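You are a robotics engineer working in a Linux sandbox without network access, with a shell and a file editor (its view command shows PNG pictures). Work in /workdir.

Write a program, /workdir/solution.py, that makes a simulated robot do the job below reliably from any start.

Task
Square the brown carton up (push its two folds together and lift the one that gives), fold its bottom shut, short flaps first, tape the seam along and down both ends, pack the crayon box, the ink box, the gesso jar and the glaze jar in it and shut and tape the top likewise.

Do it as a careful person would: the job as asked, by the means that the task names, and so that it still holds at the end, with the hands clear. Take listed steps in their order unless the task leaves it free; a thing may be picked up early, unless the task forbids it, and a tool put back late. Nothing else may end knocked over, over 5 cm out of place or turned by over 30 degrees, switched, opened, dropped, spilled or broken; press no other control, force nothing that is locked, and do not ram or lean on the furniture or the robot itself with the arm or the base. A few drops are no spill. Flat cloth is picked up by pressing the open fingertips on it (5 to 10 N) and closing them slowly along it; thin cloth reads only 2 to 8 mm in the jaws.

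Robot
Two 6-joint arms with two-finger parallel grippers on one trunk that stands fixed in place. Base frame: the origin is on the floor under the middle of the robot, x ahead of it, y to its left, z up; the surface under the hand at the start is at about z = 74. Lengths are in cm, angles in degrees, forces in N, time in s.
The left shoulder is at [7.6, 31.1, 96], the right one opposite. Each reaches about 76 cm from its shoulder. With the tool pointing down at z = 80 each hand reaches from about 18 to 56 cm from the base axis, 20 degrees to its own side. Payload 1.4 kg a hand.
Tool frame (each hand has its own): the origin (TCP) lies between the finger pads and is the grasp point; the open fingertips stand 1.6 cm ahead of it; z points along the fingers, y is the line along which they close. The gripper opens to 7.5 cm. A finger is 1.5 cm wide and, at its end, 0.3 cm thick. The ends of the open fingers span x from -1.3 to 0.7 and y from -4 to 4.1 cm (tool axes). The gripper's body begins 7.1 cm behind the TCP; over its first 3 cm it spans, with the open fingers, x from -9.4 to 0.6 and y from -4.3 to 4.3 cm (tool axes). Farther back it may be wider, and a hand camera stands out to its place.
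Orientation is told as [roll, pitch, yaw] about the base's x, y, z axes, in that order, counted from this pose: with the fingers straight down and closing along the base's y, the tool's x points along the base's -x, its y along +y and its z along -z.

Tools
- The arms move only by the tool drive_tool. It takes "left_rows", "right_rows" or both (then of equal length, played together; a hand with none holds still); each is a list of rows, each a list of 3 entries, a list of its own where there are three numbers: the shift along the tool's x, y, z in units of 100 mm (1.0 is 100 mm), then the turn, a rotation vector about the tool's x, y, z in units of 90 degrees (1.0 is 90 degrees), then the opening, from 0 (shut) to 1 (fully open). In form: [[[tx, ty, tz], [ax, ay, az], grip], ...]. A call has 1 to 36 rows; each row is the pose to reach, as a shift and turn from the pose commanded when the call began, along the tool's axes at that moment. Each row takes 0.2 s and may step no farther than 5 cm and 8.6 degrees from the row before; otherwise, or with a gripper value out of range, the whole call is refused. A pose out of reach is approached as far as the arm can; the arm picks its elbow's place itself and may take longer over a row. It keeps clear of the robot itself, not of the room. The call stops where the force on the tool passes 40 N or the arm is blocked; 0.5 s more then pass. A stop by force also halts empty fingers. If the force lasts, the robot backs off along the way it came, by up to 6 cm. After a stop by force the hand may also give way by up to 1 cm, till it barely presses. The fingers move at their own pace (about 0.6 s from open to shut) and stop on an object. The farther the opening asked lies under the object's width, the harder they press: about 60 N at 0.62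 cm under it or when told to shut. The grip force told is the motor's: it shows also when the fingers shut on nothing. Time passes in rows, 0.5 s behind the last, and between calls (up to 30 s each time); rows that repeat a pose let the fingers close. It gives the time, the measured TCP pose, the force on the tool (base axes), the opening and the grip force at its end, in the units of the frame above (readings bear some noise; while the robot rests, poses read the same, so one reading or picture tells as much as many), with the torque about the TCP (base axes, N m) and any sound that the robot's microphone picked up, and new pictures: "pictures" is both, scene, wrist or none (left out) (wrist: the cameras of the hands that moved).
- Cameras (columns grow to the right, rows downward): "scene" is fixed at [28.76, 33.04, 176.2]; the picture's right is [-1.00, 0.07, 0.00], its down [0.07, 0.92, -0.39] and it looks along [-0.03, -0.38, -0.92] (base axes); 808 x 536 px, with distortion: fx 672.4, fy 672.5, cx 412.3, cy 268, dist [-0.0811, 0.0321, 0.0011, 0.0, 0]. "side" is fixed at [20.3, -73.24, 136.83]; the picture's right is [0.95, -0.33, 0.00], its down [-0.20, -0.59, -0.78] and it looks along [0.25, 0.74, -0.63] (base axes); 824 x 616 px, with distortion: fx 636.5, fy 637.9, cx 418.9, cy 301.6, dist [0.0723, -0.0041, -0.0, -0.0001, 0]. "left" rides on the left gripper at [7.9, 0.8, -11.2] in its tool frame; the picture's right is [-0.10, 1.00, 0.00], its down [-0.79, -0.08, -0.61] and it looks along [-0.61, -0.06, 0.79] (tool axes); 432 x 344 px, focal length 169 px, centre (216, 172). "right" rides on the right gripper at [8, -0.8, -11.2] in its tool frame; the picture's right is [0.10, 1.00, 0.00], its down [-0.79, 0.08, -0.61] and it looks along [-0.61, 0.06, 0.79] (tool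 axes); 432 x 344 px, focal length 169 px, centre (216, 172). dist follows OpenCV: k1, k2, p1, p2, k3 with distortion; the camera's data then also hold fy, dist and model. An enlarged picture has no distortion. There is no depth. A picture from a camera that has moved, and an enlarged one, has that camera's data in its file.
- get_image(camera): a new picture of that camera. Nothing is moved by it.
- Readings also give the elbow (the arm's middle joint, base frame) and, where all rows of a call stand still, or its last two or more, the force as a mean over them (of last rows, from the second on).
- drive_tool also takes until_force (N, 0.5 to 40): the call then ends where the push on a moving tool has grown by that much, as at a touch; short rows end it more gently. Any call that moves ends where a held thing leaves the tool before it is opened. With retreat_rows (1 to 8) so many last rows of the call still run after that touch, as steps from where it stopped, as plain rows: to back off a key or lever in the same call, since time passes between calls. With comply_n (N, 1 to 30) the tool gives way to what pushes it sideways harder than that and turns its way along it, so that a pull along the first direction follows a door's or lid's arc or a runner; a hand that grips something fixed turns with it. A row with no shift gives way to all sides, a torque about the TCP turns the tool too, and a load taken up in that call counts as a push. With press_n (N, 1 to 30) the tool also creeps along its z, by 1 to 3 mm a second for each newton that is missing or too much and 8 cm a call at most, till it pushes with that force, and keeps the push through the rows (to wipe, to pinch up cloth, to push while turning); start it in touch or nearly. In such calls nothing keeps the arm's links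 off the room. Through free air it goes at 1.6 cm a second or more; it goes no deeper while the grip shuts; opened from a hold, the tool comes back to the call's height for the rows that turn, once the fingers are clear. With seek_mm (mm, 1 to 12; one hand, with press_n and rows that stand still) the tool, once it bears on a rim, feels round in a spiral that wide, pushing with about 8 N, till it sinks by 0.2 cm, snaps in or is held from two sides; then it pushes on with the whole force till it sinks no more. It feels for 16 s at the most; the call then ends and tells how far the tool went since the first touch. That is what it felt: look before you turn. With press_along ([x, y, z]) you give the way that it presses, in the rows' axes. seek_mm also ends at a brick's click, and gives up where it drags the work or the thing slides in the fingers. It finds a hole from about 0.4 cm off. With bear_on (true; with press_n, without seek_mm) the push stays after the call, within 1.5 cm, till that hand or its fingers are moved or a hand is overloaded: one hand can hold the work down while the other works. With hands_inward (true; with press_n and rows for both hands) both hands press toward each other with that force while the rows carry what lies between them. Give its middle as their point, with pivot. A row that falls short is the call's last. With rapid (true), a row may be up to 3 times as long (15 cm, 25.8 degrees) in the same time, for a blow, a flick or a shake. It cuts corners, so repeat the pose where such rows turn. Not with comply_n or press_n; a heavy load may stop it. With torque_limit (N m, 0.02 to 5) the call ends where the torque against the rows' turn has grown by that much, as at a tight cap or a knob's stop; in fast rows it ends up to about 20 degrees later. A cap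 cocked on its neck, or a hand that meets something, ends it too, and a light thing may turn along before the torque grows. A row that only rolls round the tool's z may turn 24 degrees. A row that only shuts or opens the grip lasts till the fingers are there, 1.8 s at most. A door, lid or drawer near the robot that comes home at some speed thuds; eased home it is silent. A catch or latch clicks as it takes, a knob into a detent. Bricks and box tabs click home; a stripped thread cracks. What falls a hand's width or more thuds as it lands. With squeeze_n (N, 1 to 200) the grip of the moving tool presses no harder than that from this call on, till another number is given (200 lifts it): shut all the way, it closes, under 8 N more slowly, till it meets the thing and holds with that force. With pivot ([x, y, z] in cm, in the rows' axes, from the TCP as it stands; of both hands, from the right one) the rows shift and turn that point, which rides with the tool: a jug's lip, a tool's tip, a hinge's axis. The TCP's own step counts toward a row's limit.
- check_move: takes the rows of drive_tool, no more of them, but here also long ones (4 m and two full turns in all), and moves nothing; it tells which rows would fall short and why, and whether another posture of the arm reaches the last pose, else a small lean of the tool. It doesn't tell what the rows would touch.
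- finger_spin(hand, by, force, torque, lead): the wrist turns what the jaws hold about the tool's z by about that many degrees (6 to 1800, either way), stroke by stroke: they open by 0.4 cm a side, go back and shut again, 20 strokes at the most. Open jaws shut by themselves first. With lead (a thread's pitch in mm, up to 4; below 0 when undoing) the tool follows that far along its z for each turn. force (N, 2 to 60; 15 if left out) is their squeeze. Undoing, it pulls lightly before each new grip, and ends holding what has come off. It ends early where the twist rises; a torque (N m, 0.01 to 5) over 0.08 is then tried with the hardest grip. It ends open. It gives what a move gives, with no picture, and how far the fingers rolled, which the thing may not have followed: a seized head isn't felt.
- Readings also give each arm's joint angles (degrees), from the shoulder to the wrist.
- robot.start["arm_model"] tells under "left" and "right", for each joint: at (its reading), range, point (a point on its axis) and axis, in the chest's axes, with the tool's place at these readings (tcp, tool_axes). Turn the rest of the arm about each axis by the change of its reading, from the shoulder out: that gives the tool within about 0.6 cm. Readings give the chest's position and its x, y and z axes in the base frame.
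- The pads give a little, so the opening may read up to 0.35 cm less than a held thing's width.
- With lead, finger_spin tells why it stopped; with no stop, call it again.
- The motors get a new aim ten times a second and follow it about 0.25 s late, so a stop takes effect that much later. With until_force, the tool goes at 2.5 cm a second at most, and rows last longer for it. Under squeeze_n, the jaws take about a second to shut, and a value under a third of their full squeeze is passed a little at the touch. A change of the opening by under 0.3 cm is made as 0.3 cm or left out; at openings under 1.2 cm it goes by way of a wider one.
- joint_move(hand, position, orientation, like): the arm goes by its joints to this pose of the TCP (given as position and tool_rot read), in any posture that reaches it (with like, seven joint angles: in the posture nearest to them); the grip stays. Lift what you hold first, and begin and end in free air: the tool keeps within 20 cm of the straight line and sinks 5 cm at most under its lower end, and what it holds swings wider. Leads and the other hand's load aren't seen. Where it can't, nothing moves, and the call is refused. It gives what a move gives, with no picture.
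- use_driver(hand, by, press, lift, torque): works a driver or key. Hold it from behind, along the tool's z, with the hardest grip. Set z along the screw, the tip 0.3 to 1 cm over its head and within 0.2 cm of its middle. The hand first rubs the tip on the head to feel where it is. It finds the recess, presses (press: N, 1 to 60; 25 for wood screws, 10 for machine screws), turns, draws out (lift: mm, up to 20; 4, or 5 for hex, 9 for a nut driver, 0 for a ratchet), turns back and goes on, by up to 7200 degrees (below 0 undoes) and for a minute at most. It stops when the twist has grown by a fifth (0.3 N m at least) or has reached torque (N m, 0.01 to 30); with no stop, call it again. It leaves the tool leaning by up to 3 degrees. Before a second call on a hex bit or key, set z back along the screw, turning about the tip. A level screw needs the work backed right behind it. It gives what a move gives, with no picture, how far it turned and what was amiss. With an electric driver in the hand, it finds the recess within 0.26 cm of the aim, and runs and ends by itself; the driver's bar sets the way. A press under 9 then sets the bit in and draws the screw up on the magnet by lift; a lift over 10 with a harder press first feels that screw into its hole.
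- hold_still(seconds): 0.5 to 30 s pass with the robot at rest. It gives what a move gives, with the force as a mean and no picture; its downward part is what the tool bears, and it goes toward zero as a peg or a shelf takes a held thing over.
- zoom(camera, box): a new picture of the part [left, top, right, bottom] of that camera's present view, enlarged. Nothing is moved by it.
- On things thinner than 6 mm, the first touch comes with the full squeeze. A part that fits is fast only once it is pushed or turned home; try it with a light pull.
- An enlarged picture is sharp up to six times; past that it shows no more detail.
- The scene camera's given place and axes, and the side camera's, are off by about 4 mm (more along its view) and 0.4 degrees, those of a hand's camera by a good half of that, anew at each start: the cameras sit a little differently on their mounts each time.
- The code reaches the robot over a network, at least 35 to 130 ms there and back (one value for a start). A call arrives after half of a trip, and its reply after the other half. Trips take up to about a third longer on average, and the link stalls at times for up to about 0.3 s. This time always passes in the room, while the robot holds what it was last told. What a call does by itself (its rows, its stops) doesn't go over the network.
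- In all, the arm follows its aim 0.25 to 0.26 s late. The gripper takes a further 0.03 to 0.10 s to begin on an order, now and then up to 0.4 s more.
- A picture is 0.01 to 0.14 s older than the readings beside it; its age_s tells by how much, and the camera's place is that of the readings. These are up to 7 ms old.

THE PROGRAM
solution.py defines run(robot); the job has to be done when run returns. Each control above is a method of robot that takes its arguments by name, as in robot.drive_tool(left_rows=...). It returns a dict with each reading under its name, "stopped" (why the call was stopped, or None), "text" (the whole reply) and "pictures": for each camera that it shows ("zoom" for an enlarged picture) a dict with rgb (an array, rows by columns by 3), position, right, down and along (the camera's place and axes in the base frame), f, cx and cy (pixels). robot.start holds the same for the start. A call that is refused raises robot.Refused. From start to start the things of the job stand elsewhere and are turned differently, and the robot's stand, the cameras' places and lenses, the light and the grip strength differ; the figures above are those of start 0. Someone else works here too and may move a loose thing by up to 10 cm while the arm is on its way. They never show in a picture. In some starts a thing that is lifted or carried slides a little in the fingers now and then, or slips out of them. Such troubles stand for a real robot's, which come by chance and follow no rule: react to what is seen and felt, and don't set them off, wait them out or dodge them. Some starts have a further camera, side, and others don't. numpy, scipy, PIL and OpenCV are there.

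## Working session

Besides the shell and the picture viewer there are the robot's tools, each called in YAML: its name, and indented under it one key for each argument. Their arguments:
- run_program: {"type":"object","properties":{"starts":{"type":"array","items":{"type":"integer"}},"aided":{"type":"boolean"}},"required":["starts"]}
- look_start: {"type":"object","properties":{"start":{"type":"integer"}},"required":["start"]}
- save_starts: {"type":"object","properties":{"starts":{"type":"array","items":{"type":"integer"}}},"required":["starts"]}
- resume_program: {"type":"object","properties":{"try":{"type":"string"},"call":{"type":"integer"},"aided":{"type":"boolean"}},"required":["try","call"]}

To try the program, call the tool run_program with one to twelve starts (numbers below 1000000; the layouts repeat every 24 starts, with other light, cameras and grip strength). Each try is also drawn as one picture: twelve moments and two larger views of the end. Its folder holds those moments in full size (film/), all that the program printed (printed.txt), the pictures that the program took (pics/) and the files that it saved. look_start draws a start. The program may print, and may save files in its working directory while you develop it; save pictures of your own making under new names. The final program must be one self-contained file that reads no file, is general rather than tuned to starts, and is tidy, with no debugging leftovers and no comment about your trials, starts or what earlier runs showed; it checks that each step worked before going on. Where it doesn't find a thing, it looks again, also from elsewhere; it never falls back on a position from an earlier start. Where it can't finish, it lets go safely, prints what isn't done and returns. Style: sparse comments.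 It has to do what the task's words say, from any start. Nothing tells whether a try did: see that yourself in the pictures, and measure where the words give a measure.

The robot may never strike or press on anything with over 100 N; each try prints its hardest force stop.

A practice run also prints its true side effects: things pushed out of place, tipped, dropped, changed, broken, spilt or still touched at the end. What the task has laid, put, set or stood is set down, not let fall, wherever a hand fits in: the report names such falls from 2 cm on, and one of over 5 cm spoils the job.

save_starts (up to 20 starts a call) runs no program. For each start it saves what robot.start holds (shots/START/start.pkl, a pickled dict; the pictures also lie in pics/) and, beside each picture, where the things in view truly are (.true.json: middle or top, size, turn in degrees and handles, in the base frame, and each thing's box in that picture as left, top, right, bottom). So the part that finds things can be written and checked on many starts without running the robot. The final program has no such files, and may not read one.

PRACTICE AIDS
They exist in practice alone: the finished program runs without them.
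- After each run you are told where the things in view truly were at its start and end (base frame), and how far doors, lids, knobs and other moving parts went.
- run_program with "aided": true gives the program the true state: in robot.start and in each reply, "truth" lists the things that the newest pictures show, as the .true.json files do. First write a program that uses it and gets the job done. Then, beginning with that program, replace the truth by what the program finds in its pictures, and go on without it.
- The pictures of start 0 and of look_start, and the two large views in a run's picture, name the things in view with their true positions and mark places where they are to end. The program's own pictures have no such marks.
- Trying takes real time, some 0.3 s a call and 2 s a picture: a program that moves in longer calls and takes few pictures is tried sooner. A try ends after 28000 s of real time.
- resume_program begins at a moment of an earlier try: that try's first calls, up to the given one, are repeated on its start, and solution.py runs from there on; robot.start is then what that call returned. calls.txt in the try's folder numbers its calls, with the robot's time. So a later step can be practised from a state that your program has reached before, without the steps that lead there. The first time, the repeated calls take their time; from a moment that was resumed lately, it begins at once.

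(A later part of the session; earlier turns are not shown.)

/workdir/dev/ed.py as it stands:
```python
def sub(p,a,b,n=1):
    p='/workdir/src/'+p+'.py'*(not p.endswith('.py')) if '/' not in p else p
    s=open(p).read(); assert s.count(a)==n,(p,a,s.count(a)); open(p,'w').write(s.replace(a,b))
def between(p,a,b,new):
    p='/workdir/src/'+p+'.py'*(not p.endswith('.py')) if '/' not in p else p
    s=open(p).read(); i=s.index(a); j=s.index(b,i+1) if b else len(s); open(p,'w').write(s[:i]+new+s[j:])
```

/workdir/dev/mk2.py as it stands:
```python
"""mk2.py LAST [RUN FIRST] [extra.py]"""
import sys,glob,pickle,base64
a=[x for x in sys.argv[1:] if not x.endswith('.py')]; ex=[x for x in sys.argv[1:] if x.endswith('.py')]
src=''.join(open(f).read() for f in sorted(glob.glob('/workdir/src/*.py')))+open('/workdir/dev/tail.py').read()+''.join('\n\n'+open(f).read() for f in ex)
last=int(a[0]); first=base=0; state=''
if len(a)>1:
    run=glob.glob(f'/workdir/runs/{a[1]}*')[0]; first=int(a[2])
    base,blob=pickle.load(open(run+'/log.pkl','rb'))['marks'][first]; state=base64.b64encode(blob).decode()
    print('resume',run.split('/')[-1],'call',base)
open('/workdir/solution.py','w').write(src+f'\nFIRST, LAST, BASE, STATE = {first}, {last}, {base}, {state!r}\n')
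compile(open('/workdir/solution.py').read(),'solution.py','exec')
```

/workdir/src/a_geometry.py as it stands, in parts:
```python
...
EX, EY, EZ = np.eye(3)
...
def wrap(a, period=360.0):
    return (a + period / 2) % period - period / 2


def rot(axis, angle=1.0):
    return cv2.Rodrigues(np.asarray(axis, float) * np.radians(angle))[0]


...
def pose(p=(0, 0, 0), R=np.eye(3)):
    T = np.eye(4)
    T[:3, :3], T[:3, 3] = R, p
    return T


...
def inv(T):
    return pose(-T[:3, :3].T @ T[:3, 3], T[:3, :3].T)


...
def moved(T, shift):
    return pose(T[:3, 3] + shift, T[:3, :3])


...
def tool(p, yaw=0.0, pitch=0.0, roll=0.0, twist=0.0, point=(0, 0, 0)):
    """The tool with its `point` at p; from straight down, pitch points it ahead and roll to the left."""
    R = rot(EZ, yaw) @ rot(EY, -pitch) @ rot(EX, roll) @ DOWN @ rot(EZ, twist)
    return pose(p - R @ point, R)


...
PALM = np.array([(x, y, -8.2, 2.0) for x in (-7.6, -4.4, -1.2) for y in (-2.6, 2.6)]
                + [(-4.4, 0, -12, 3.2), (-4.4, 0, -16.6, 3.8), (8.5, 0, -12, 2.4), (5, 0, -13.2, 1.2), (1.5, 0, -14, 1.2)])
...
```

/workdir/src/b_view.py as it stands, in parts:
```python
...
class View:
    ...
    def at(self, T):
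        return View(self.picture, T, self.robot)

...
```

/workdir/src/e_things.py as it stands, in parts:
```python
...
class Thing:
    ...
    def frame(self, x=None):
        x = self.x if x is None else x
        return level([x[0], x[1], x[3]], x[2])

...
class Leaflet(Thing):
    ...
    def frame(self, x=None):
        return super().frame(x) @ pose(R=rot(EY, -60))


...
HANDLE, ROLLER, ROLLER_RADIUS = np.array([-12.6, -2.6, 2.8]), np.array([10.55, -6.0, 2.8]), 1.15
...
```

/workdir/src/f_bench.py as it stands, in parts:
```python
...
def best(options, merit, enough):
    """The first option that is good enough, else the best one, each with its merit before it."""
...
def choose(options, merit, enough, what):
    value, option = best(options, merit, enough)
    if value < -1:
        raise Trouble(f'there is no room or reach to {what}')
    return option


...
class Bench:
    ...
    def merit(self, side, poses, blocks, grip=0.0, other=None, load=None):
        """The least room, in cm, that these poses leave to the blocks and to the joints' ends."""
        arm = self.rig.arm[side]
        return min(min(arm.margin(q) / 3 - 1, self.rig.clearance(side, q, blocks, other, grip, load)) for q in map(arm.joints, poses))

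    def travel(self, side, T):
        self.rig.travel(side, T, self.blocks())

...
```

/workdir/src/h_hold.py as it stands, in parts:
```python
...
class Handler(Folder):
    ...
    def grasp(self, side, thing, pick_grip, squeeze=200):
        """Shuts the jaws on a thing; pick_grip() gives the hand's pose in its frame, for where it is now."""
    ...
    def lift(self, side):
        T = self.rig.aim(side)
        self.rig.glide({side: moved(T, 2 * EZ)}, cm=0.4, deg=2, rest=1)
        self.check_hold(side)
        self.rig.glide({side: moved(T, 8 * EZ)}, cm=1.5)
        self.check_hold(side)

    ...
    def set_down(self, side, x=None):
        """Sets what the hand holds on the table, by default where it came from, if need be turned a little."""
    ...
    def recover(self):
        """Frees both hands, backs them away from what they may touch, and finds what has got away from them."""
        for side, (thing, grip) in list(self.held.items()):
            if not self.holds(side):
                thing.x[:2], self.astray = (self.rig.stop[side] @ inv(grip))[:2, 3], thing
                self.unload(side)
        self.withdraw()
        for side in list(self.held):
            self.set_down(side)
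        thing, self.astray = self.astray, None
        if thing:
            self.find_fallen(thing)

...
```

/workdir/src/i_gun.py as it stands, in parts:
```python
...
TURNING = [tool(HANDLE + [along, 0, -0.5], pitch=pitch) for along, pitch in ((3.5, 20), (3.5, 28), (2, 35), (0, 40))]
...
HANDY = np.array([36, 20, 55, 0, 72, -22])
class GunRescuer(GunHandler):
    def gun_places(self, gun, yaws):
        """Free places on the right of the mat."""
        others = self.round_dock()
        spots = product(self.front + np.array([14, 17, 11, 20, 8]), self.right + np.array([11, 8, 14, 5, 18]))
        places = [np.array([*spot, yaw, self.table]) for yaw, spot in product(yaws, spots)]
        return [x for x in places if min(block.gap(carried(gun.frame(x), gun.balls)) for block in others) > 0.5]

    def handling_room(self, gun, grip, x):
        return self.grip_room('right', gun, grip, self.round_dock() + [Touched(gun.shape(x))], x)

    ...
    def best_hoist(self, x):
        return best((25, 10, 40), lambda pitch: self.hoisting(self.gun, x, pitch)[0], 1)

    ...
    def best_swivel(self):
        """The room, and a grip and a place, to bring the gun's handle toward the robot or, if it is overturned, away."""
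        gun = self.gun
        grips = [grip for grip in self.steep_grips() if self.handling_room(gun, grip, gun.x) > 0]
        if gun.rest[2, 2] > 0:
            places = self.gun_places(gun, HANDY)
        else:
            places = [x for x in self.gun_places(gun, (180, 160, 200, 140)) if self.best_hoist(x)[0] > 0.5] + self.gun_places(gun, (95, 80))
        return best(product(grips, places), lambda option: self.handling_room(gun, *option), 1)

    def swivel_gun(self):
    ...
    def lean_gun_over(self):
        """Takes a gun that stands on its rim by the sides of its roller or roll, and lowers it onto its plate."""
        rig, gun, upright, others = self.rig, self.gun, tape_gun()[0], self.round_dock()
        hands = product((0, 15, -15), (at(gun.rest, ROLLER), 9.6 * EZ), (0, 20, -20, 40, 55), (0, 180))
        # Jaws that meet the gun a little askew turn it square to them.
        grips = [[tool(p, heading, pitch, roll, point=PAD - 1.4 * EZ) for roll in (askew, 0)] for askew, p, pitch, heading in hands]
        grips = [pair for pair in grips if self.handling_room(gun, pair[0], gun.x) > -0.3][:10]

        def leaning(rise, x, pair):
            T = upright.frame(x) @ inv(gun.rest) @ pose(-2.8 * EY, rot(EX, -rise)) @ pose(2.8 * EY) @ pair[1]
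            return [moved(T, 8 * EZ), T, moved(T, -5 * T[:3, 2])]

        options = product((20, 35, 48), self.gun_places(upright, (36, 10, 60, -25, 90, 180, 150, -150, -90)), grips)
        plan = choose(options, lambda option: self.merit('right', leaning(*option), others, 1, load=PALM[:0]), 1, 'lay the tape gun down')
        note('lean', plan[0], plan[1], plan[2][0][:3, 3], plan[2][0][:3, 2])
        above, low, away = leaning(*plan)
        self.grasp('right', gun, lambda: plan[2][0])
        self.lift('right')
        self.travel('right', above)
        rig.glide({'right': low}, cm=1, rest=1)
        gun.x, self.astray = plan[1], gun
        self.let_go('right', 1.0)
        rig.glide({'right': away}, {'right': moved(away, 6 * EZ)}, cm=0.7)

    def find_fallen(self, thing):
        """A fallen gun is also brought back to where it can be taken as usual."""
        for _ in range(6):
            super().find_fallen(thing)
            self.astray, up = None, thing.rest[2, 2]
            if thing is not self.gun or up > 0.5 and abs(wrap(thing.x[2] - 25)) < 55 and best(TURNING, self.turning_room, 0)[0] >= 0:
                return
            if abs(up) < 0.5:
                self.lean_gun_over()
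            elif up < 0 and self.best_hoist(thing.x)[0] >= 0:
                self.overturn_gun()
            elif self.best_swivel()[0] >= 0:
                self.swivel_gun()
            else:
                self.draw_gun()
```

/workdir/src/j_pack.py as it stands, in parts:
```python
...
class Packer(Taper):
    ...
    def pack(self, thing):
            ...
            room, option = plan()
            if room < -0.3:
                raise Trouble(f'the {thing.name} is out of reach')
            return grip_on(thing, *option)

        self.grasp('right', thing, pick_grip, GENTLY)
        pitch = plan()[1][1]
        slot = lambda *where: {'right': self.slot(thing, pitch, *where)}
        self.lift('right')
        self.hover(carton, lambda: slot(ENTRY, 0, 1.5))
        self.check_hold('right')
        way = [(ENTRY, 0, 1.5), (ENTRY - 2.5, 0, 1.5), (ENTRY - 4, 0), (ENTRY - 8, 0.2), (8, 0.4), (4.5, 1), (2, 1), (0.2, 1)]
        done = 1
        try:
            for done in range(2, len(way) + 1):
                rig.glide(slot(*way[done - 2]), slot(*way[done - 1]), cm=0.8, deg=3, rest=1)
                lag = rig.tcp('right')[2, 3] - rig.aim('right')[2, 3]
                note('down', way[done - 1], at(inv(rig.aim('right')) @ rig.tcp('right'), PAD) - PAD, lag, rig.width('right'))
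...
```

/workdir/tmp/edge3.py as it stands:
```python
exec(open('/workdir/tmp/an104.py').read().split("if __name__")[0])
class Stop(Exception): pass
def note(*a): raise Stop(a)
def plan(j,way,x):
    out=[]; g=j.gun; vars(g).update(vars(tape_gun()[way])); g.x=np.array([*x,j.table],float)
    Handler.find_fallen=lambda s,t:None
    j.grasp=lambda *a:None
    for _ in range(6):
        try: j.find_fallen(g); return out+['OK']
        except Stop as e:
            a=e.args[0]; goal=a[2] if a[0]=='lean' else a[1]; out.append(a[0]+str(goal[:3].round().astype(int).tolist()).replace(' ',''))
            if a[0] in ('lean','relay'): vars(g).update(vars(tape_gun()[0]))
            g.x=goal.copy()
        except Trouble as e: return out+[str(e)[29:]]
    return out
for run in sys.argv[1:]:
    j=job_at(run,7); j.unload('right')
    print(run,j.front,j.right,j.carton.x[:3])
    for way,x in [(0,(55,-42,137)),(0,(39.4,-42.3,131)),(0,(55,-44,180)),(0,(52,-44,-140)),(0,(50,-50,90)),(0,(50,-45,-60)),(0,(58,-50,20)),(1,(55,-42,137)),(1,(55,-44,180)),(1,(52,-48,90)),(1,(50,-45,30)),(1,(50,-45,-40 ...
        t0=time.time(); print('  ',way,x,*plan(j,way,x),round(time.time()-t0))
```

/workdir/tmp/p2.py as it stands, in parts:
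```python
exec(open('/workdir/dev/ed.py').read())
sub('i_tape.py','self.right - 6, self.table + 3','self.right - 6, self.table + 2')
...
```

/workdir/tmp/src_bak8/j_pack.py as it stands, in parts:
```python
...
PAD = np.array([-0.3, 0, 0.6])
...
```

```bash
cd /workdir; cat > tmp/e.py <<'EOF'
exec(open('/workdir/dev/ed.py').read())
between('i_gun', "        hands = product((0, 15, -15)", "        self.lift('right')\n        self.travel('right', above)", '''        # Jaws that meet the gun a little askew turn it square to them.
        grip = lambda askew, p, pitch, heading: tool(p, heading, pitch, askew, point=PAD - 1.4 * EZ)
        hands = product((0, 15, -15), (at(gun.rest, ROLLER), 9.6 * EZ), (0, 20, -20, 40, 55), (0, 180))
        hands = [hand for hand in hands if self.handling_room(gun, grip(*hand), gun.x) > -0.3][:10]

        def leaning(rise, x, hand):
            T = upright.frame(x) @ inv(gun.rest) @ pose(-2.8 * EY, rot(EX, -rise)) @ pose(2.8 * EY) @ grip(0, *hand[1:])
            return [moved(T, 8 * EZ), T, moved(T, -5 * T[:3, 2])]

        room = lambda option: self.merit('right', leaning(*option), others, 1, load=PALM[:0])
        places = self.gun_places(upright, (*HANDY, 90, 180, 150, -150, -90))
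        rise, goal, hand = choose(product((20, 35, 48), places, hands), room, 1, 'lay the tape gun down')
        note('lean', rise, goal, hand)
        above, low, away = leaning(rise, goal, hand)
        self.grasp('right', gun, lambda: grip(*hand))
''')
sub('i_gun', "gun.x, self.astray = plan[1], gun", "gun.x, self.astray = goal, gun")
sub('i_gun', """            if thing is not self.gun or up > 0.5 and abs(wrap(thing.x[2] - 25)) < 55 and best(TURNING, self.turning_room, 0)[0] >= 0:
                return
            if abs(up) < 0.5:
""", """            if thing is not self.gun or self.gun_handy():
                return
            if abs(up) < 0.5:
""")
sub('i_gun', "    def gun_places(", """    def gun_handy(self):
        return self.gun.rest[2, 2] > 0.5 and abs(wrap(self.gun.x[2] - 25)) < 55 and best(TURNING, self.turning_room, 0)[0] > -0.7

    def gun_places(""")
sub('i_gun', "            places = [x for x in self.gun_places(gun, (180, 160, 200, 140)) if self.best_hoist(x)[0] > 0.5] + self.gun_places(gun, (95, 80))\n",
"""            places = [x for x in self.gun_places(gun, (180, 160, 200, 140)) if self.best_hoist(x)[0] > 0.5]
            places += self.gun_places(gun, (95, 80))
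""")
sub('h_hold', """        for side in list(self.held):
            self.set_down(side)
""", """        for side, (thing, _) in list(self.held.items()):
            self.set_down(side)
            self.astray = thing
""")
sub('h_hold', "and finds what has got away from them.", "and finds what they had.")
EOF
python3 tmp/e.py; python3 tmp/edge3.py 075_start509 | sed 's/, /,/g' | cut -c1-150; cat src/j_pack.py
```

```text
075_start509 28.0 -53.0 [ 39.9  -16.2   44.25]
   0 (55,-42,137) draw[42,-42,137] swivel[42,-42,36] OK 0
   0 (39.4,-42.3,131) swivel[42,-42,36] OK 0
   0 (55,-44,180) draw[42,-45,180] swivel[42,-42,36] OK 0
   0 (52,-44,-140) draw[42,-45,-140] swivel[42,-42,36] OK 0
   0 (50,-50,90) draw[45,-39,90] swivel[42,-42,36] OK 0
   0 (50,-45,-60) draw[42,-42,-60] swivel[42,-42,36] OK 0
   0 (58,-50,20) OK 0
   1 (55,-42,137) swivel[42,-39,180] relay[42,-42,36] OK 1
   1 (55,-44,180) draw[42,-39,180] relay[42,-42,36] OK 0
   1 (52,-48,90) swivel[36,-48,180] relay[42,-42,36] OK 1
   1 (50,-45,30) swivel[42,-39,95] swivel[42,-39,180] relay[42,-42,36] OK 2
   1 (50,-45,-40) draw[45,-45,-20] draw[45,-45,-20] draw[45,-45,-20] draw[45,-45,-20] draw[45,-45,-20] draw[45,-45,-20] 7
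   2 (58.2,-49,127.5) lean[42,-45,180] swivel[42,-42,36] OK 2
   2 (50,-45,30) lean[45,-39,0] OK 1


# ---------------------------------------------------------------- packing

# For each thing its end of the carton, its row and the pitches of the hand that suit. The hand is nearly as long
# as the opening, so its pitch decides how far from the end the fingers come down.
SLOTS = {'crayon box': (1, 3.0, (25, 35, 15, 42)), 'ink box': (1, -2.8, (25, 35, 15, 42)),
         'gesso jar': (-1, 3.0, (18, 24, 12)), 'glaze jar': (-1, -3.0, (35, 39, 30))}
ENTRY = HEIGHT + FLAP + 1.7
GENTLY = 45


def from_middle(pitch):
    return 1.45 + 0.15 * pitch


def grip_on(thing, heading, pitch, ahead=0.0, roll=0.0, skew=0.0):
    return level(ZERO, heading) @ tool([ahead, 0, max(1.85, thing.top - 1.1)], skew, pitch, roll, point=PAD)


def headings(thing):
    return (0, 180) if thing.spin else range(0, 360, 20)


class Packer(Taper):
    def slot(self, thing, pitch, up, row_share=1.0, back=0.0, x=None):
        """The right hand with the thing at a height over its place in the carton."""
        end, row, _ = SLOTS[thing.name]
        floor = Thing.frame(self.carton, x) @ pose(2 * BOARD * EZ)
        place = level([row * row_share, end * (from_middle(pitch) - back), up], 90 * end)
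        # The hand leans off the wall; less in the near row, or the wrist's motor would land on the far flap.
        return floor @ place @ grip_on(thing, 0, pitch, roll=(-11 if row > 0 else 3) * end * row_share)

    def packing_room(self, spot):
        x = np.r_[spot, self.table]
        slots = [self.slot(thing, SLOTS[thing.name][2][0], *where, x=x) for thing in self.loose for where in ((0, 1), (ENTRY, 0))]
        return self.merit('right', slots, [self.board()])

    def packing_spots(self):
        """Places where the right hand reaches into the carton and, if it can be, the left one its flaps."""
        def room(spot):
            rim = Thing.frame(self.carton, np.r_[spot, self.table]) @ pose((HEIGHT + BOARD) * EZ)
            return min(self.packing_room(spot), max(0.5, min(self.flap_tilt(rim, flap, [])[0] for flap in LONG)))
        return self.ranked(room, *PACKING)

    def packing_grip(self, thing, blocks, x=None):
        """The room that the best grip to pack a thing with leaves, and that grip's heading and pitch."""
        ahead = lambda pitch: (from_middle(pitch) + thing.length / 2 + 0.7 - LENGTH / 2) * (thing.length > 6)
        options = [(heading, pitch, ahead(pitch)) for pitch in SLOTS[thing.name][2] for heading in headings(thing)]
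        return best(options, lambda option: self.grip_room('right', thing, grip_on(thing, *option), blocks, x), 1.5)

    def bring_nearer(self, thing):
        """The left hand moves a thing to where the right one can take it."""
        blocks = self.neighbours(thing)
        reaches = [(0, 0, 0)] + bool(thing.spin) * list(product((0, -3), (0, 14, -14), (0, 25, -25)))
        options = [(heading, pitch, *reach) for reach in reaches for pitch in (20, 35, 5, 48) for heading in headings(thing)]
        pick = lambda: choose(options, lambda option: self.grip_room('left', thing, grip_on(thing, *option), blocks), 1, f'take the {thing.name}')
        self.grasp('left', thing, lambda: grip_on(thing, *pick()), GENTLY)
        # The jaws have turned the thing square to themselves.
        heading, pitch, ahead, roll, skew = pick()
        grip = grip_on(thing, heading, pitch, ahead, roll)
        thing.x[2] += skew
        self.hold('left', thing, grip)
        self.lift('left')

        def room(x):
            free = min(block.gap(carried(thing.frame(x), thing.balls)) for block in blocks) - 1
            free = min(free, self.grip_room('left', thing, grip, blocks, x)) if free > 0 else free - 2
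            return min(free, self.packing_grip(thing, blocks, x)[0]) if free > 0 else free - 2

        places = sorted(product(self.front + np.arange(2, 26, 3), np.arange(-6, 26, 3)), key=lambda p: norm(np.subtract(p, (40, 4))))
        turns = [yaw - heading for yaw in ((30, -120, 10, -100, 50, -140) if thing.spin else (-40, -80, 0))]
        places = [np.array([*p, turn, self.table]) for p in places for turn in turns]
        places = [x for x in places if self.inland(carried(thing.frame(x), thing.balls)).min() > 2.5]
        self.set_down('left', choose(places, room, 1.2, f'move the {thing.name}'))

    def pack(self, thing):
        rig, carton = self.rig, self.carton
        plan = lambda: self.packing_grip(thing, self.neighbours(thing))
        self.make_room(self.packing_room, PACKING, -0.5)
        self.see(thing)
        for least in (0.6, 0):
            if plan()[0] < least:
                self.bring_nearer(thing)

        def pick_grip():
            room, option = plan()
            if room < -0.3:
                raise Trouble(f'the {thing.name} is out of reach')
            return grip_on(thing, *option)

        self.grasp('right', thing, pick_grip, GENTLY)
        pitch = plan()[1][1]
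        slot = lambda *where: {'right': self.slot(thing, pitch, *where)}
        self.lift('right')
        self.hover(carton, lambda: slot(ENTRY, 0, 1.5))
        self.check_hold('right')
        way = [(ENTRY, 0, 1.5), (ENTRY - 2.5, 0, 1.5), (ENTRY - 4, 0), (ENTRY - 8, 0.2), (8, 0.4), (4.5, 1), (2, 1), (0.2, 1)]
        done = 1
        try:
            for done in range(2, len(way) + 1):
                rig.glide(slot(*way[done - 2]), slot(*way[done - 1]), cm=0.8, deg=3, rest=1)
                lag = rig.tcp('right')[2, 3] - rig.aim('right')[2, 3]
                note('down', way[done - 1], at(inv(rig.aim('right')) @ rig.tcp('right'), PAD) - PAD, lag, rig.width('right'))
                if lag > 1.3:
                    break
            if way[done - 1][0] + lag > 4.8:
                raise Trouble(f'the {thing.name} does not go into the carton')
            self.check_hold('right')
            self.let_go('right', (thing.width + 1.1) / SPAN)
        finally:
            rig.glide(*[slot(*where) for where in way[:done][::-1]], cm=1.3)
        if self.inside(thing):
            self.loose.remove(thing)
        else:
            thing.x[:2] = carton.x[:2]
            self.find_fallen(thing)
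```

```bash
cd /workdir; cp -r src tmp/src_bak10; python3 dev/mk2.py 18
```

```text
(no output)
```

run_program:
  starts: [600,601,602,603,604,605,606,607,608,609,610,611]

```text
start 600: the program ran to its end; ended at 1244 s after 531 calls; force stops 0; side effects: none; picture: runs/091_start600/film.png
truly, at the start (base frame, cm): brown carton middle [36.8, -9.0, 74.2], turned -101.0 degrees; crayon box middle [38.8, 12.9, 75.2], turned -56.0 degrees; brown carton inside top [32.4, -8.2, 82.3], turned -101.0 degrees; ink box middle [49.2, 12.9, 75.8], turned -81.0 degrees; gesso jar middle [27.9, 9.6, 76.0], turned -103.0 degrees; glaze jar middle [28.5, 17.4, 76.0], turned -85.0 degrees; brown carton left bottom flap middle [28.7, -4.4, 74.8], turned to 0.0 degrees (shut 90.0, open 0.0); brown carton front bottom flap middle [27.8, -7.3, 74.2], turned to 0.0 degrees (shut 90.0, open 0.0); brown carton left wall middle [37.3, -6.0, 74.8], turned to 2.0 degrees (shut 90.0, open 0.0); brown carton back bottom flap middle [24.9, -23.0, 75.1], turned to 0.0 degrees (shut 90.0, open 0.0); brown carton back wall middle [33.8, -24.7, 75.1], turned to 178.0 degrees (shut 90.0, open 0.0); brown carton right bottom flap middle [24.7, -26.0, 74.5], turned to -0.0 degrees (shut 90.0, open 0.0); brown carton left top flap middle [45.9, -7.6, 74.8], turned to 0.0 degrees (shut 90.0, open 0.0); brown carton right wall middle [33.3, -27.7, 74.5], turned to 2.0 degrees (shut 90.0, open 0.0); brown carton front top flap middle [45.8, -10.7, 74.2], turned to 0.0 degrees (shut 90.0, open 0.0); brown carton back top flap middle [42.8, -26.4, 75.1], turned to 0.0 degrees (shut 90.0, open 0.0)
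truly, at the end (base frame, cm): brown carton middle [44.3, -14.2, 79.2], turned -55.0 degrees; crayon box middle [37.4, -13.1, 75.9], turned -61.0 degrees; brown carton inside top [37.6, -18.9, 74.8], turned -55.0 degrees; ink box middle [32.0, -16.1, 76.5], turned 126.0 degrees; gesso jar middle [42.6, -20.2, 76.7], turned 146.0 degrees; glaze jar middle [39.2, -26.4, 76.7], turned 89.0 degrees; easel top rail middle [40.0, -59.5, 74.7], turned 0.0 degrees; easel mast middle [40.4, -65.0, 74.6], turned -90.0 degrees; easel upright middle [40.5, -70.0, 74.7], turned -90.0 degrees; ledge peg middle [27.5, -79.0, 75.8], turned -90.0 degrees; easel upright middle [40.5, -75.0, 74.7], turned -90.0 degrees; red tape gun middle [47.1, -47.0, 76.9], turned -4.0 degrees; ledge peg middle [27.5, -83.5, 75.8], turned -90.0 degrees; brown carton back wall middle [30.9, -23.6, 79.2], turned to 90.3 degrees (shut 90.0, open 0.0); brown carton back top flap middle [34.3, -21.3, 84.3], turned to 90.1 degrees (shut 90.0, open 0.0); brown carton right top flap middle [41.7, -24.8, 83.9], turned to 89.9 degrees (shut 90.0, open 0.0)
truly, parts that move: brown carton left bottom flap turns from 90 (shut) to 0 (open) degrees: 0 at the start, 0 to 116.7 on the way, 89.7 at the end; brown carton front bottom flap turns from 90 (shut) to 0 (open) degrees: 0 at the start, -0.8 to 90.3 on the way, 90 at the end; brown carton left wall turns from 90 (shut) to 0 (open) degrees: 2 at the start, 2 to 135 on the way, 89.7 at the end; brown carton back bottom flap turns from 90 (shut) to 0 (open) degrees: 0 at the start, -1 to 90.3 on the way, 90 at the end; brown carton back wall turns from 90 (shut) to 0 (open) degrees: 178 at the start, 45 to 178 on the way, 90.3 at the end; brown carton right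 bottom flap turns from 90 (shut) to 0 (open) degrees: -0 at the start, -0 to 120.9 on the way, 89.7 at the end; brown carton left top flap turns from 90 (shut) to 0 (open) degrees: 0 at the start, -1.6 to 113.6 on the way, 89.9 at the end; brown carton right wall turns from 90 (shut) to 0 (open) degrees: 2 at the start, 2 to 135 on the way, 89.7 at the end
ok 531 1244 1761

start 601: the program ran to its end; ended at 1318 s after 562 calls; force stops 0; side effects: none; picture: runs/091_start601/film.png
truly, at the start (base frame, cm): brown carton middle [42.5, -8.3, 74.2], turned -82.0 degrees; crayon box middle [46.6, 11.0, 75.2], turned -83.0 degrees; brown carton inside top [38.1, -9.0, 82.3], turned -82.0 degrees; ink box middle [57.9, 9.6, 75.8], turned -174.0 degrees; gesso jar middle [37.0, 8.4, 76.0], turned -86.0 degrees; glaze jar middle [38.2, 18.5, 76.0], turned 20.0 degrees; brown carton left bottom flap middle [33.4, -6.6, 74.8], turned to 0.0 degrees (shut 90.0, open 0.0); brown carton front bottom flap middle [33.5, -9.6, 74.2], turned to 0.0 degrees (shut 90.0, open 0.0); brown carton back bottom flap middle [35.7, -25.4, 75.1], turned to 0.0 degrees (shut 90.0, open 0.0); brown carton left wall middle [42.1, -5.4, 74.8], turned to 2.0 degrees (shut 90.0, open 0.0); brown carton right bottom flap middle [36.5, -28.4, 74.5], turned to -0.0 degrees (shut 90.0, open 0.0); brown carton back wall middle [44.8, -24.2, 75.1], turned to 178.0 degrees (shut 90.0, open 0.0); brown carton right wall middle [45.2, -27.2, 74.5], turned to 2.0 degrees (shut 90.0, open 0.0); brown carton left top flap middle [50.7, -4.1, 74.8], turned to 0.0 degrees (shut 90.0, open 0.0); brown carton front top flap middle [51.6, -7.0, 74.2], turned to 0.0 degrees (shut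 90.0, open 0.0); brown carton back top flap middle [53.8, -22.9, 75.1], turned to 0.0 degrees (shut 90.0, open 0.0)
truly, at the end (base frame, cm): brown carton middle [46.9, -10.7, 79.2], turned -45.0 degrees; crayon box middle [40.1, -10.5, 75.9], turned -52.0 degrees; brown carton inside top [41.1, -16.5, 74.8], turned -45.0 degrees; ink box middle [35.1, -14.5, 76.5], turned -44.0 degrees; gesso jar middle [46.2, -16.9, 76.7], turned -129.0 degrees; glaze jar middle [43.6, -23.2, 76.7], turned -47.0 degrees; ledge peg middle [37.5, -79.0, 75.8], turned -90.0 degrees; easel top rail middle [50.0, -59.5, 74.7], turned 0.0 degrees; red tape gun middle [49.6, -47.4, 76.9], turned -4.0 degrees; easel mast middle [50.4, -65.0, 74.6], turned -90.0 degrees; easel upright middle [50.5, -70.0, 74.7], turned -90.0 degrees; ledge peg middle [37.5, -83.5, 75.8], turned -90.0 degrees; brown carton back wall middle [35.3, -22.3, 79.2], turned to 90.2 degrees (shut 90.0, open 0.0); brown carton back top flap middle [38.2, -19.4, 84.3], turned to 90.1 degrees (shut 90.0, open 0.0); easel upright middle [50.5, -75.0, 74.7], turned -90.0 degrees; brown carton right top flap middle [46.1, -21.6, 83.9], turned to 89.9 degrees (shut 90.0, open 0.0)
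truly, parts that move: brown carton left bottom flap turns from 90 (shut) to 0 (open) degrees: 0 at the start, 0 to 117.2 on the way, 89.7 at the end; brown carton front bottom flap turns from 90 (shut) to 0 (open) degrees: 0 at the start, -0.7 to 90.3 on the way, 90 at the end; brown carton back bottom flap turns from 90 (shut) to 0 (open) degrees: 0 at the start, -1.3 to 90.3 on the way, 90 at the end; brown carton left wall turns from 90 (shut) to 0 (open) degrees: 2 at the start, 2 to 135 on the way, 89.8 at the end; brown carton right bottom flap turns from 90 (shut) to 0 (open) degrees: -0 at the start, -0 to 117.2 on the way, 89.7 at the end; brown carton back wall turns from 90 (shut) to 0 (open) degrees: 178 at the start, 45 to 178 on the way, 90.2 at the end; brown carton right wall turns from 90 (shut) to 0 (open) degrees: 2 at the start, 2 to 135 on the way, 89.8 at the end; brown carton left top flap turns from 90 (shut) to 0 (open) degrees: 0 at the start, -1.5 to 115.8 on the way, 89.9 at the end
ok 562 1317 1811

start 602: the program ran to its end; ended at 1373 s after 604 calls; force stops 0; side effects: none; picture: runs/091_start602/film.png
truly, at the start (base frame, cm): brown carton middle [44.9, -11.6, 74.2], turned -80.0 degrees; crayon box middle [56.3, 12.7, 75.2], turned -86.0 degrees; brown carton inside top [40.6, -12.4, 82.3], turned -80.0 degrees; ink box middle [65.9, 11.0, 75.8], turned -129.0 degrees; gesso jar middle [47.1, 7.7, 76.0], turned -53.0 degrees; glaze jar middle [40.6, 17.0, 76.0], turned 91.0 degrees; brown carton left bottom flap middle [35.8, -10.2, 74.8], turned to 0.0 degrees (shut 90.0, open 0.0); brown carton front bottom flap middle [36.0, -13.2, 74.2], turned to 0.0 degrees (shut 90.0, open 0.0); brown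 carton left wall middle [44.4, -8.6, 74.8], turned to 2.0 degrees (shut 90.0, open 0.0); brown carton back bottom flap middle [38.9, -29.0, 75.1], turned to 0.0 degrees (shut 90.0, open 0.0); brown carton right bottom flap middle [39.8, -31.8, 74.5], turned to -0.0 degrees (shut 90.0, open 0.0); brown carton back wall middle [47.8, -27.3, 75.1], turned to 178.0 degrees (shut 90.0, open 0.0); brown carton left top flap middle [53.0, -7.0, 74.8], turned to 0.0 degrees (shut 90.0, open 0.0); brown carton front top flap middle [53.9, -9.9, 74.2], turned to 0.0 degrees (shut 90.0, open 0.0); brown carton right wall middle [48.4, -30.3, 74.5], turned to 2.0 degrees (shut 90.0, open 0.0); brown carton back top flap middle [56.8, -25.6, 75.1], turned to 0.0 degrees (shut 90.0, open 0.0)
truly, at the end (base frame, cm): brown carton middle [52.0, -8.8, 79.2], turned -46.0 degrees; crayon box middle [45.3, -8.8, 75.9], turned 131.0 degrees; brown carton inside top [46.2, -14.5, 74.8], turned -46.0 degrees; ink box middle [39.7, -12.4, 76.5], turned -42.0 degrees; gesso jar middle [52.6, -15.3, 76.7], turned -94.0 degrees; glaze jar middle [48.8, -21.4, 76.7], turned 25.0 degrees; ledge peg middle [42.5, -79.0, 75.8], turned -90.0 degrees; easel top rail middle [55.0, -59.5, 74.7], turned 0.0 degrees; easel mast middle [55.4, -65.0, 74.6], turned -90.0 degrees; ledge peg middle [42.5, -83.5, 75.8], turned -90.0 degrees; easel upright middle [55.5, -70.0, 74.7], turned -90.0 degrees; brown carton back wall middle [40.3, -20.2, 79.2], turned to 90.2 degrees (shut 90.0, open 0.0); red tape gun middle [56.2, -46.7, 76.9], turned 3.0 degrees
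truly, parts that move: brown carton left bottom flap turns from 90 (shut) to 0 (open) degrees: 0 at the start, 0 to 115.5 on the way, 89.7 at the end; brown carton front bottom flap turns from 90 (shut) to 0 (open) degrees: 0 at the start, -1.4 to 90.3 on the way, 90 at the end; brown carton left wall turns from 90 (shut) to 0 (open) degrees: 2 at the start, 2 to 135 on the way, 89.8 at the end; brown carton back bottom flap turns from 90 (shut) to 0 (open) degrees: 0 at the start, 0 to 90.3 on the way, 90 at the end; brown carton right bottom flap turns from 90 (shut) to 0 (open) degrees: -0 at the start, -0 to 117.6 on the way, 89.7 at the end; brown carton back wall turns from 90 (shut) to 0 (open) degrees: 178 at the start, 45 to 178 on the way, 90.2 at the end; brown carton left top flap turns from 90 (shut) to 0 (open) degrees: 0 at the start, -1.6 to 115.6 on the way, 89.9 at the end; brown carton front top flap turns from 90 (shut) to 0 (open) degrees: 0 at the start, -0.7 to 90.3 on the way, 90.2 at the end
ok 604 1372 1865

start 603: the program ran to its end; ended at 1262 s after 533 calls; force stops 0; side effects: none; picture: runs/091_start603/film.png
truly, at the start (base frame, cm): crayon box middle [48.5, 17.5, 75.2], turned -87.0 degrees; brown carton inside top [44.5, -3.5, 82.3], turned -90.0 degrees; ink box middle [63.5, 19.2, 75.8], turned -75.0 degrees; gesso jar middle [33.9, 15.5, 76.0], turned 64.0 degrees; glaze jar middle [37.8, 24.0, 76.0], turned -117.0 degrees; brown carton front bottom flap middle [39.9, -3.5, 74.2], turned to 0.0 degrees (shut 90.0, open 0.0); brown carton left bottom flap middle [40.3, -0.5, 74.8], turned to 0.0 degrees (shut 90.0, open 0.0); brown carton back bottom flap middle [39.9, -19.5, 75.1], turned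 to 0.0 degrees (shut 90.0, open 0.0); brown carton right bottom flap middle [40.2, -22.5, 74.5], turned to -0.0 degrees (shut 90.0, open 0.0); brown carton left wall middle [49.0, -0.5, 74.8], turned to 2.0 degrees (shut 90.0, open 0.0); brown carton back wall middle [49.0, -19.5, 75.1], turned to 178.0 degrees (shut 90.0, open 0.0); brown carton left top flap middle [57.7, -0.5, 74.8], turned to 0.0 degrees (shut 90.0, open 0.0); brown carton right wall middle [49.0, -22.5, 74.5], turned to 2.0 degrees (shut 90.0, open 0.0); brown carton front top flap middle [58.1, -3.5, 74.2], turned to 0.0 degrees (shut 90.0, open 0.0); brown carton back top flap middle [58.1, -19.5, 75.1], turned to 0.0 degrees (shut 90.0, open 0.0); brown carton right top flap middle [57.7, -22.5, 74.5], turned to -0.0 degrees (shut 90.0, open 0.0)
truly, at the end (base frame, cm): brown carton middle [47.4, -8.2, 79.2], turned -45.0 degrees; crayon box middle [40.8, -8.2, 75.9], turned -49.0 degrees; brown carton inside top [41.7, -14.0, 74.8], turned -45.0 degrees; ink box middle [35.8, -12.3, 76.5], turned 136.0 degrees; gesso jar middle [47.0, -14.3, 76.7], turned 2.0 degrees; ledge peg middle [37.5, -74.0, 75.8], turned -90.0 degrees; easel top rail middle [50.0, -54.5, 74.7], turned 0.0 degrees; ledge peg middle [37.5, -78.5, 75.8], turned -90.0 degrees; easel mast middle [50.4, -60.0, 74.6], turned -90.0 degrees; easel upright middle [50.5, -65.0, 74.7], turned -90.0 degrees; easel upright middle [50.5, -70.0, 74.7], turned -90.0 degrees; brass rail nut middle [37.5, -84.0, 74.7], turned 180.0 degrees; red tape gun middle [51.3, -41.1, 76.9], turned 0.0 degrees; brown carton back wall middle [35.9, -19.9, 79.2], turned to 90.2 degrees (shut 90.0, open 0.0); brown carton back top flap middle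 [38.8, -17.0, 84.3], turned to 90.1 degrees (shut 90.0, open 0.0)
truly, parts that move: brown carton front bottom flap turns from 90 (shut) to 0 (open) degrees: 0 at the start, -1 to 90.3 on the way, 90 at the end; brown carton left bottom flap turns from 90 (shut) to 0 (open) degrees: 0 at the start, 0 to 116.3 on the way, 89.7 at the end; brown carton back bottom flap turns from 90 (shut) to 0 (open) degrees: 0 at the start, -0.9 to 90.3 on the way, 90 at the end; brown carton right bottom flap turns from 90 (shut) to 0 (open) degrees: -0 at the start, -0 to 117.3 on the way, 89.7 at the end; brown carton left wall turns from 90 (shut) to 0 (open) degrees: 2 at the start, 2 to 135 on the way, 89.8 at the end; brown carton back wall turns from 90 (shut) to 0 (open) degrees: 178 at the start, 45 to 178 on the way, 90.2 at the end; brown carton left top flap turns from 90 (shut) to 0 (open) degrees: 0 at the start, -1.6 to 116 on the way, 90 at the end; brown carton right wall turns from 90 (shut) to 0 (open) degrees: 2 at the start, 2 to 135 on the way, 89.8 at the end
ok 533 1261 1766

start 604: the program ran to its end; ended at 1216 s after 532 calls; force stops 0; side effects: none; picture: runs/091_start604/film.png
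truly, at the start (base frame, cm): brown carton middle [51.3, -4.3, 74.2], turned -87.0 degrees; crayon box middle [54.2, 19.1, 75.2], turned -78.0 degrees; brown carton inside top [46.9, -4.6, 82.3], turned -87.0 degrees; ink box middle [69.9, 18.2, 75.8], turned -54.0 degrees; gesso jar middle [43.4, 14.7, 76.0], turned 145.0 degrees; glaze jar middle [42.1, 23.8, 76.0], turned -56.0 degrees; brown carton front bottom flap middle [42.2, -4.8, 74.2], turned to 0.0 degrees (shut 90.0, open 0.0); brown carton left bottom flap middle [42.4, -1.8, 74.8], turned to 0.0 degrees (shut 90.0, open 0.0); brown carton back bottom flap middle [43.1, -20.8, 75.1], turned to 0.0 degrees (shut 90.0, open 0.0); brown carton right bottom flap middle [43.7, -23.8, 74.5], turned to -0.0 degrees (shut 90.0, open 0.0); brown carton left wall middle [51.2, -1.3, 74.8], turned to 2.0 degrees (shut 90.0, open 0.0); brown carton back wall middle [52.2, -20.3, 75.1], turned to 178.0 degrees (shut 90.0, open 0.0); brown carton right wall middle [52.4, -23.3, 74.5], turned to 2.0 degrees (shut 90.0, open 0.0); brown carton left top flap middle [59.9, -0.8, 74.8], turned to 0.0 degrees (shut 90.0, open 0.0); brown carton front top flap middle [60.5, -3.8, 74.2], turned to 0.0 degrees (shut 90.0, open 0.0); brown carton back top flap middle [61.4, -19.8, 75.1], turned to 0.0 degrees (shut 90.0, open 0.0)
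truly, at the end (base frame, cm): brown carton middle [51.8, -7.0, 79.2], turned -40.0 degrees; crayon box middle [44.8, -7.5, 75.9], turned 136.0 degrees; brown carton inside top [46.5, -13.3, 74.8], turned -40.0 degrees; ink box middle [40.2, -11.7, 76.5], turned 141.0 degrees; gesso jar middle [52.4, -13.5, 76.7], turned 53.0 degrees; glaze jar middle [50.1, -20.3, 76.7], turned -158.0 degrees; ledge peg middle [42.5, -74.0, 75.8], turned -90.0 degrees; ledge peg middle [42.5, -78.5, 75.8], turned -90.0 degrees; easel top rail middle [55.0, -54.5, 74.7], turned 0.0 degrees; easel mast middle [55.4, -60.0, 74.6], turned -90.0 degrees; easel upright middle [55.5, -65.0, 74.7], turned -90.0 degrees; brass rail nut middle [42.5, -84.0, 74.7], turned 180.0 degrees; easel upright middle [55.5, -70.0, 74.7], turned -90.0 degrees
truly, parts that move: brown carton front bottom flap turns from 90 (shut) to 0 (open) degrees: 0 at the start, -1.6 to 90.3 on the way, 90 at the end; brown carton left bottom flap turns from 90 (shut) to 0 (open) degrees: 0 at the start, 0 to 117.2 on the way, 89.7 at the end; brown carton back bottom flap turns from 90 (shut) to 0 (open) degrees: 0 at the start, -1.5 to 90.3 on the way, 90 at the end; brown carton right bottom flap turns from 90 (shut) to 0 (open) degrees: -0 at the start, -0 to 121.6 on the way, 89.7 at the end; brown carton left wall turns from 90 (shut) to 0 (open) degrees: 2 at the start, 2 to 135 on the way, 89.7 at the end; brown carton back wall turns from 90 (shut) to 0 (open) degrees: 178 at the start, 45 to 178 on the way, 90.3 at the end; brown carton right wall turns from 90 (shut) to 0 (open) degrees: 2 at the start, 2 to 135 on the way, 89.7 at the end; brown carton left top flap turns from 90 (shut) to 0 (open) degrees: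 0 at the start, -1.5 to 115.2 on the way, 89.9 at the end
ok 532 1215 1683

start 605: the program ran to its end; ended at 1174 s after 492 calls; force stops 0; side effects: none; picture: runs/091_start605/film.png
truly, at the start (base frame, cm): brown carton middle [44.8, -12.9, 74.2], turned -94.0 degrees; crayon box middle [39.3, 12.2, 75.2], turned -84.0 degrees; brown carton inside top [40.4, -12.6, 82.3], turned -94.0 degrees; ink box middle [53.3, 8.0, 75.8], turned -96.0 degrees; gesso jar middle [31.4, 13.4, 76.0], turned -171.0 degrees; glaze jar middle [49.9, 17.7, 76.0], turned 16.0 degrees; brown carton left bottom flap middle [36.4, -9.2, 74.8], turned to 0.0 degrees (shut 90.0, open 0.0); brown carton front bottom flap middle [35.7, -12.2, 74.2], turned to 0.0 degrees (shut 90.0, open 0.0); brown carton left wall middle [45.1, -9.9, 74.8], turned to 2.0 degrees (shut 90.0, open 0.0); brown carton back bottom flap middle [34.5, -28.1, 75.1], turned to 0.0 degrees (shut 90.0, open 0.0); brown carton back wall middle [43.6, -28.9, 75.1], turned to 178.0 degrees (shut 90.0, open 0.0); brown carton left top flap middle [53.8, -10.6, 74.8], turned to 0.0 degrees (shut 90.0, open 0.0); brown carton front top flap middle [53.9, -13.6, 74.2], turned to 0.0 degrees (shut 90.0, open 0.0); brown carton back top flap middle [52.7, -29.6, 75.1], turned to 0.0 degrees (shut 90.0, open 0.0); leaflet middle [68.4, -16.4, 87.3], turned -91.0 degrees
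truly, at the end (base frame, cm): brown carton middle [46.2, -10.2, 79.2], turned -45.0 degrees; crayon box middle [39.3, -10.1, 75.9], turned -46.0 degrees; brown carton inside top [40.4, -16.0, 74.8], turned -45.0 degrees; ink box middle [34.4, -14.0, 76.5], turned -43.0 degrees; gesso jar middle [45.8, -16.3, 76.7], turned 108.0 degrees; glaze jar middle [43.6, -23.5, 76.7], turned -71.0 degrees; easel top rail middle [45.0, -59.5, 74.7], turned 0.0 degrees; red tape gun middle [45.4, -49.3, 76.9], turned -1.0 degrees; easel mast middle [45.4, -65.0, 74.6], turned -90.0 degrees; ledge peg middle [32.5, -79.0, 75.8], turned -90.0 degrees; easel upright middle [45.5, -70.0, 74.7], turned -90.0 degrees; easel upright middle [45.5, -75.0, 74.7], turned -90.0 degrees; ledge peg middle [32.5, -83.5, 75.8], turned -90.0 degrees; brown carton back wall middle [34.7, -21.8, 79.2], turned to 90.1 degrees (shut 90.0, open 0.0); brown carton back top flap middle [37.5, -18.9, 84.3], turned to 90.1 degrees (shut 90.0, open 0.0); brass rail nut middle [32.5, -89.0, 74.7], turned 180.0 degrees
truly, parts that move: brown carton left bottom flap turns from 90 (shut) to 0 (open) degrees: 0 at the start, 0 to 116.1 on the way, 89.7 at the end; brown carton front bottom flap turns from 90 (shut) to 0 (open) degrees: 0 at the start, -0.8 to 90.3 on the way, 90 at the end; brown carton left wall turns from 90 (shut) to 0 (open) degrees: 2 at the start, 2 to 135 on the way, 89.9 at the end; brown carton back bottom flap turns from 90 (shut) to 0 (open) degrees: 0 at the start, -1.7 to 90.3 on the way, 90 at the end; brown carton back wall turns from 90 (shut) to 0 (open) degrees: 178 at the start, 45 to 178 on the way, 90.1 at the end; brown carton left top flap turns from 90 (shut) to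 0 (open) degrees: 0 at the start, -0.5 to 115.5 on the way, 89.9 at the end; brown carton front top flap turns from 90 (shut) to 0 (open) degrees: 0 at the start, -0.3 to 90.3 on the way, 90.2 at the end; brown carton back top flap turns from 90 (shut) to 0 (open) degrees: 0 at the start, -1.1 to 90.3 on the way, 90.1 at the end
ok 492 1174 1711

start 606: the program ran to its end; ended at 1218 s after 527 calls; force stops 0; side effects: none; picture: runs/091_start606/film.png
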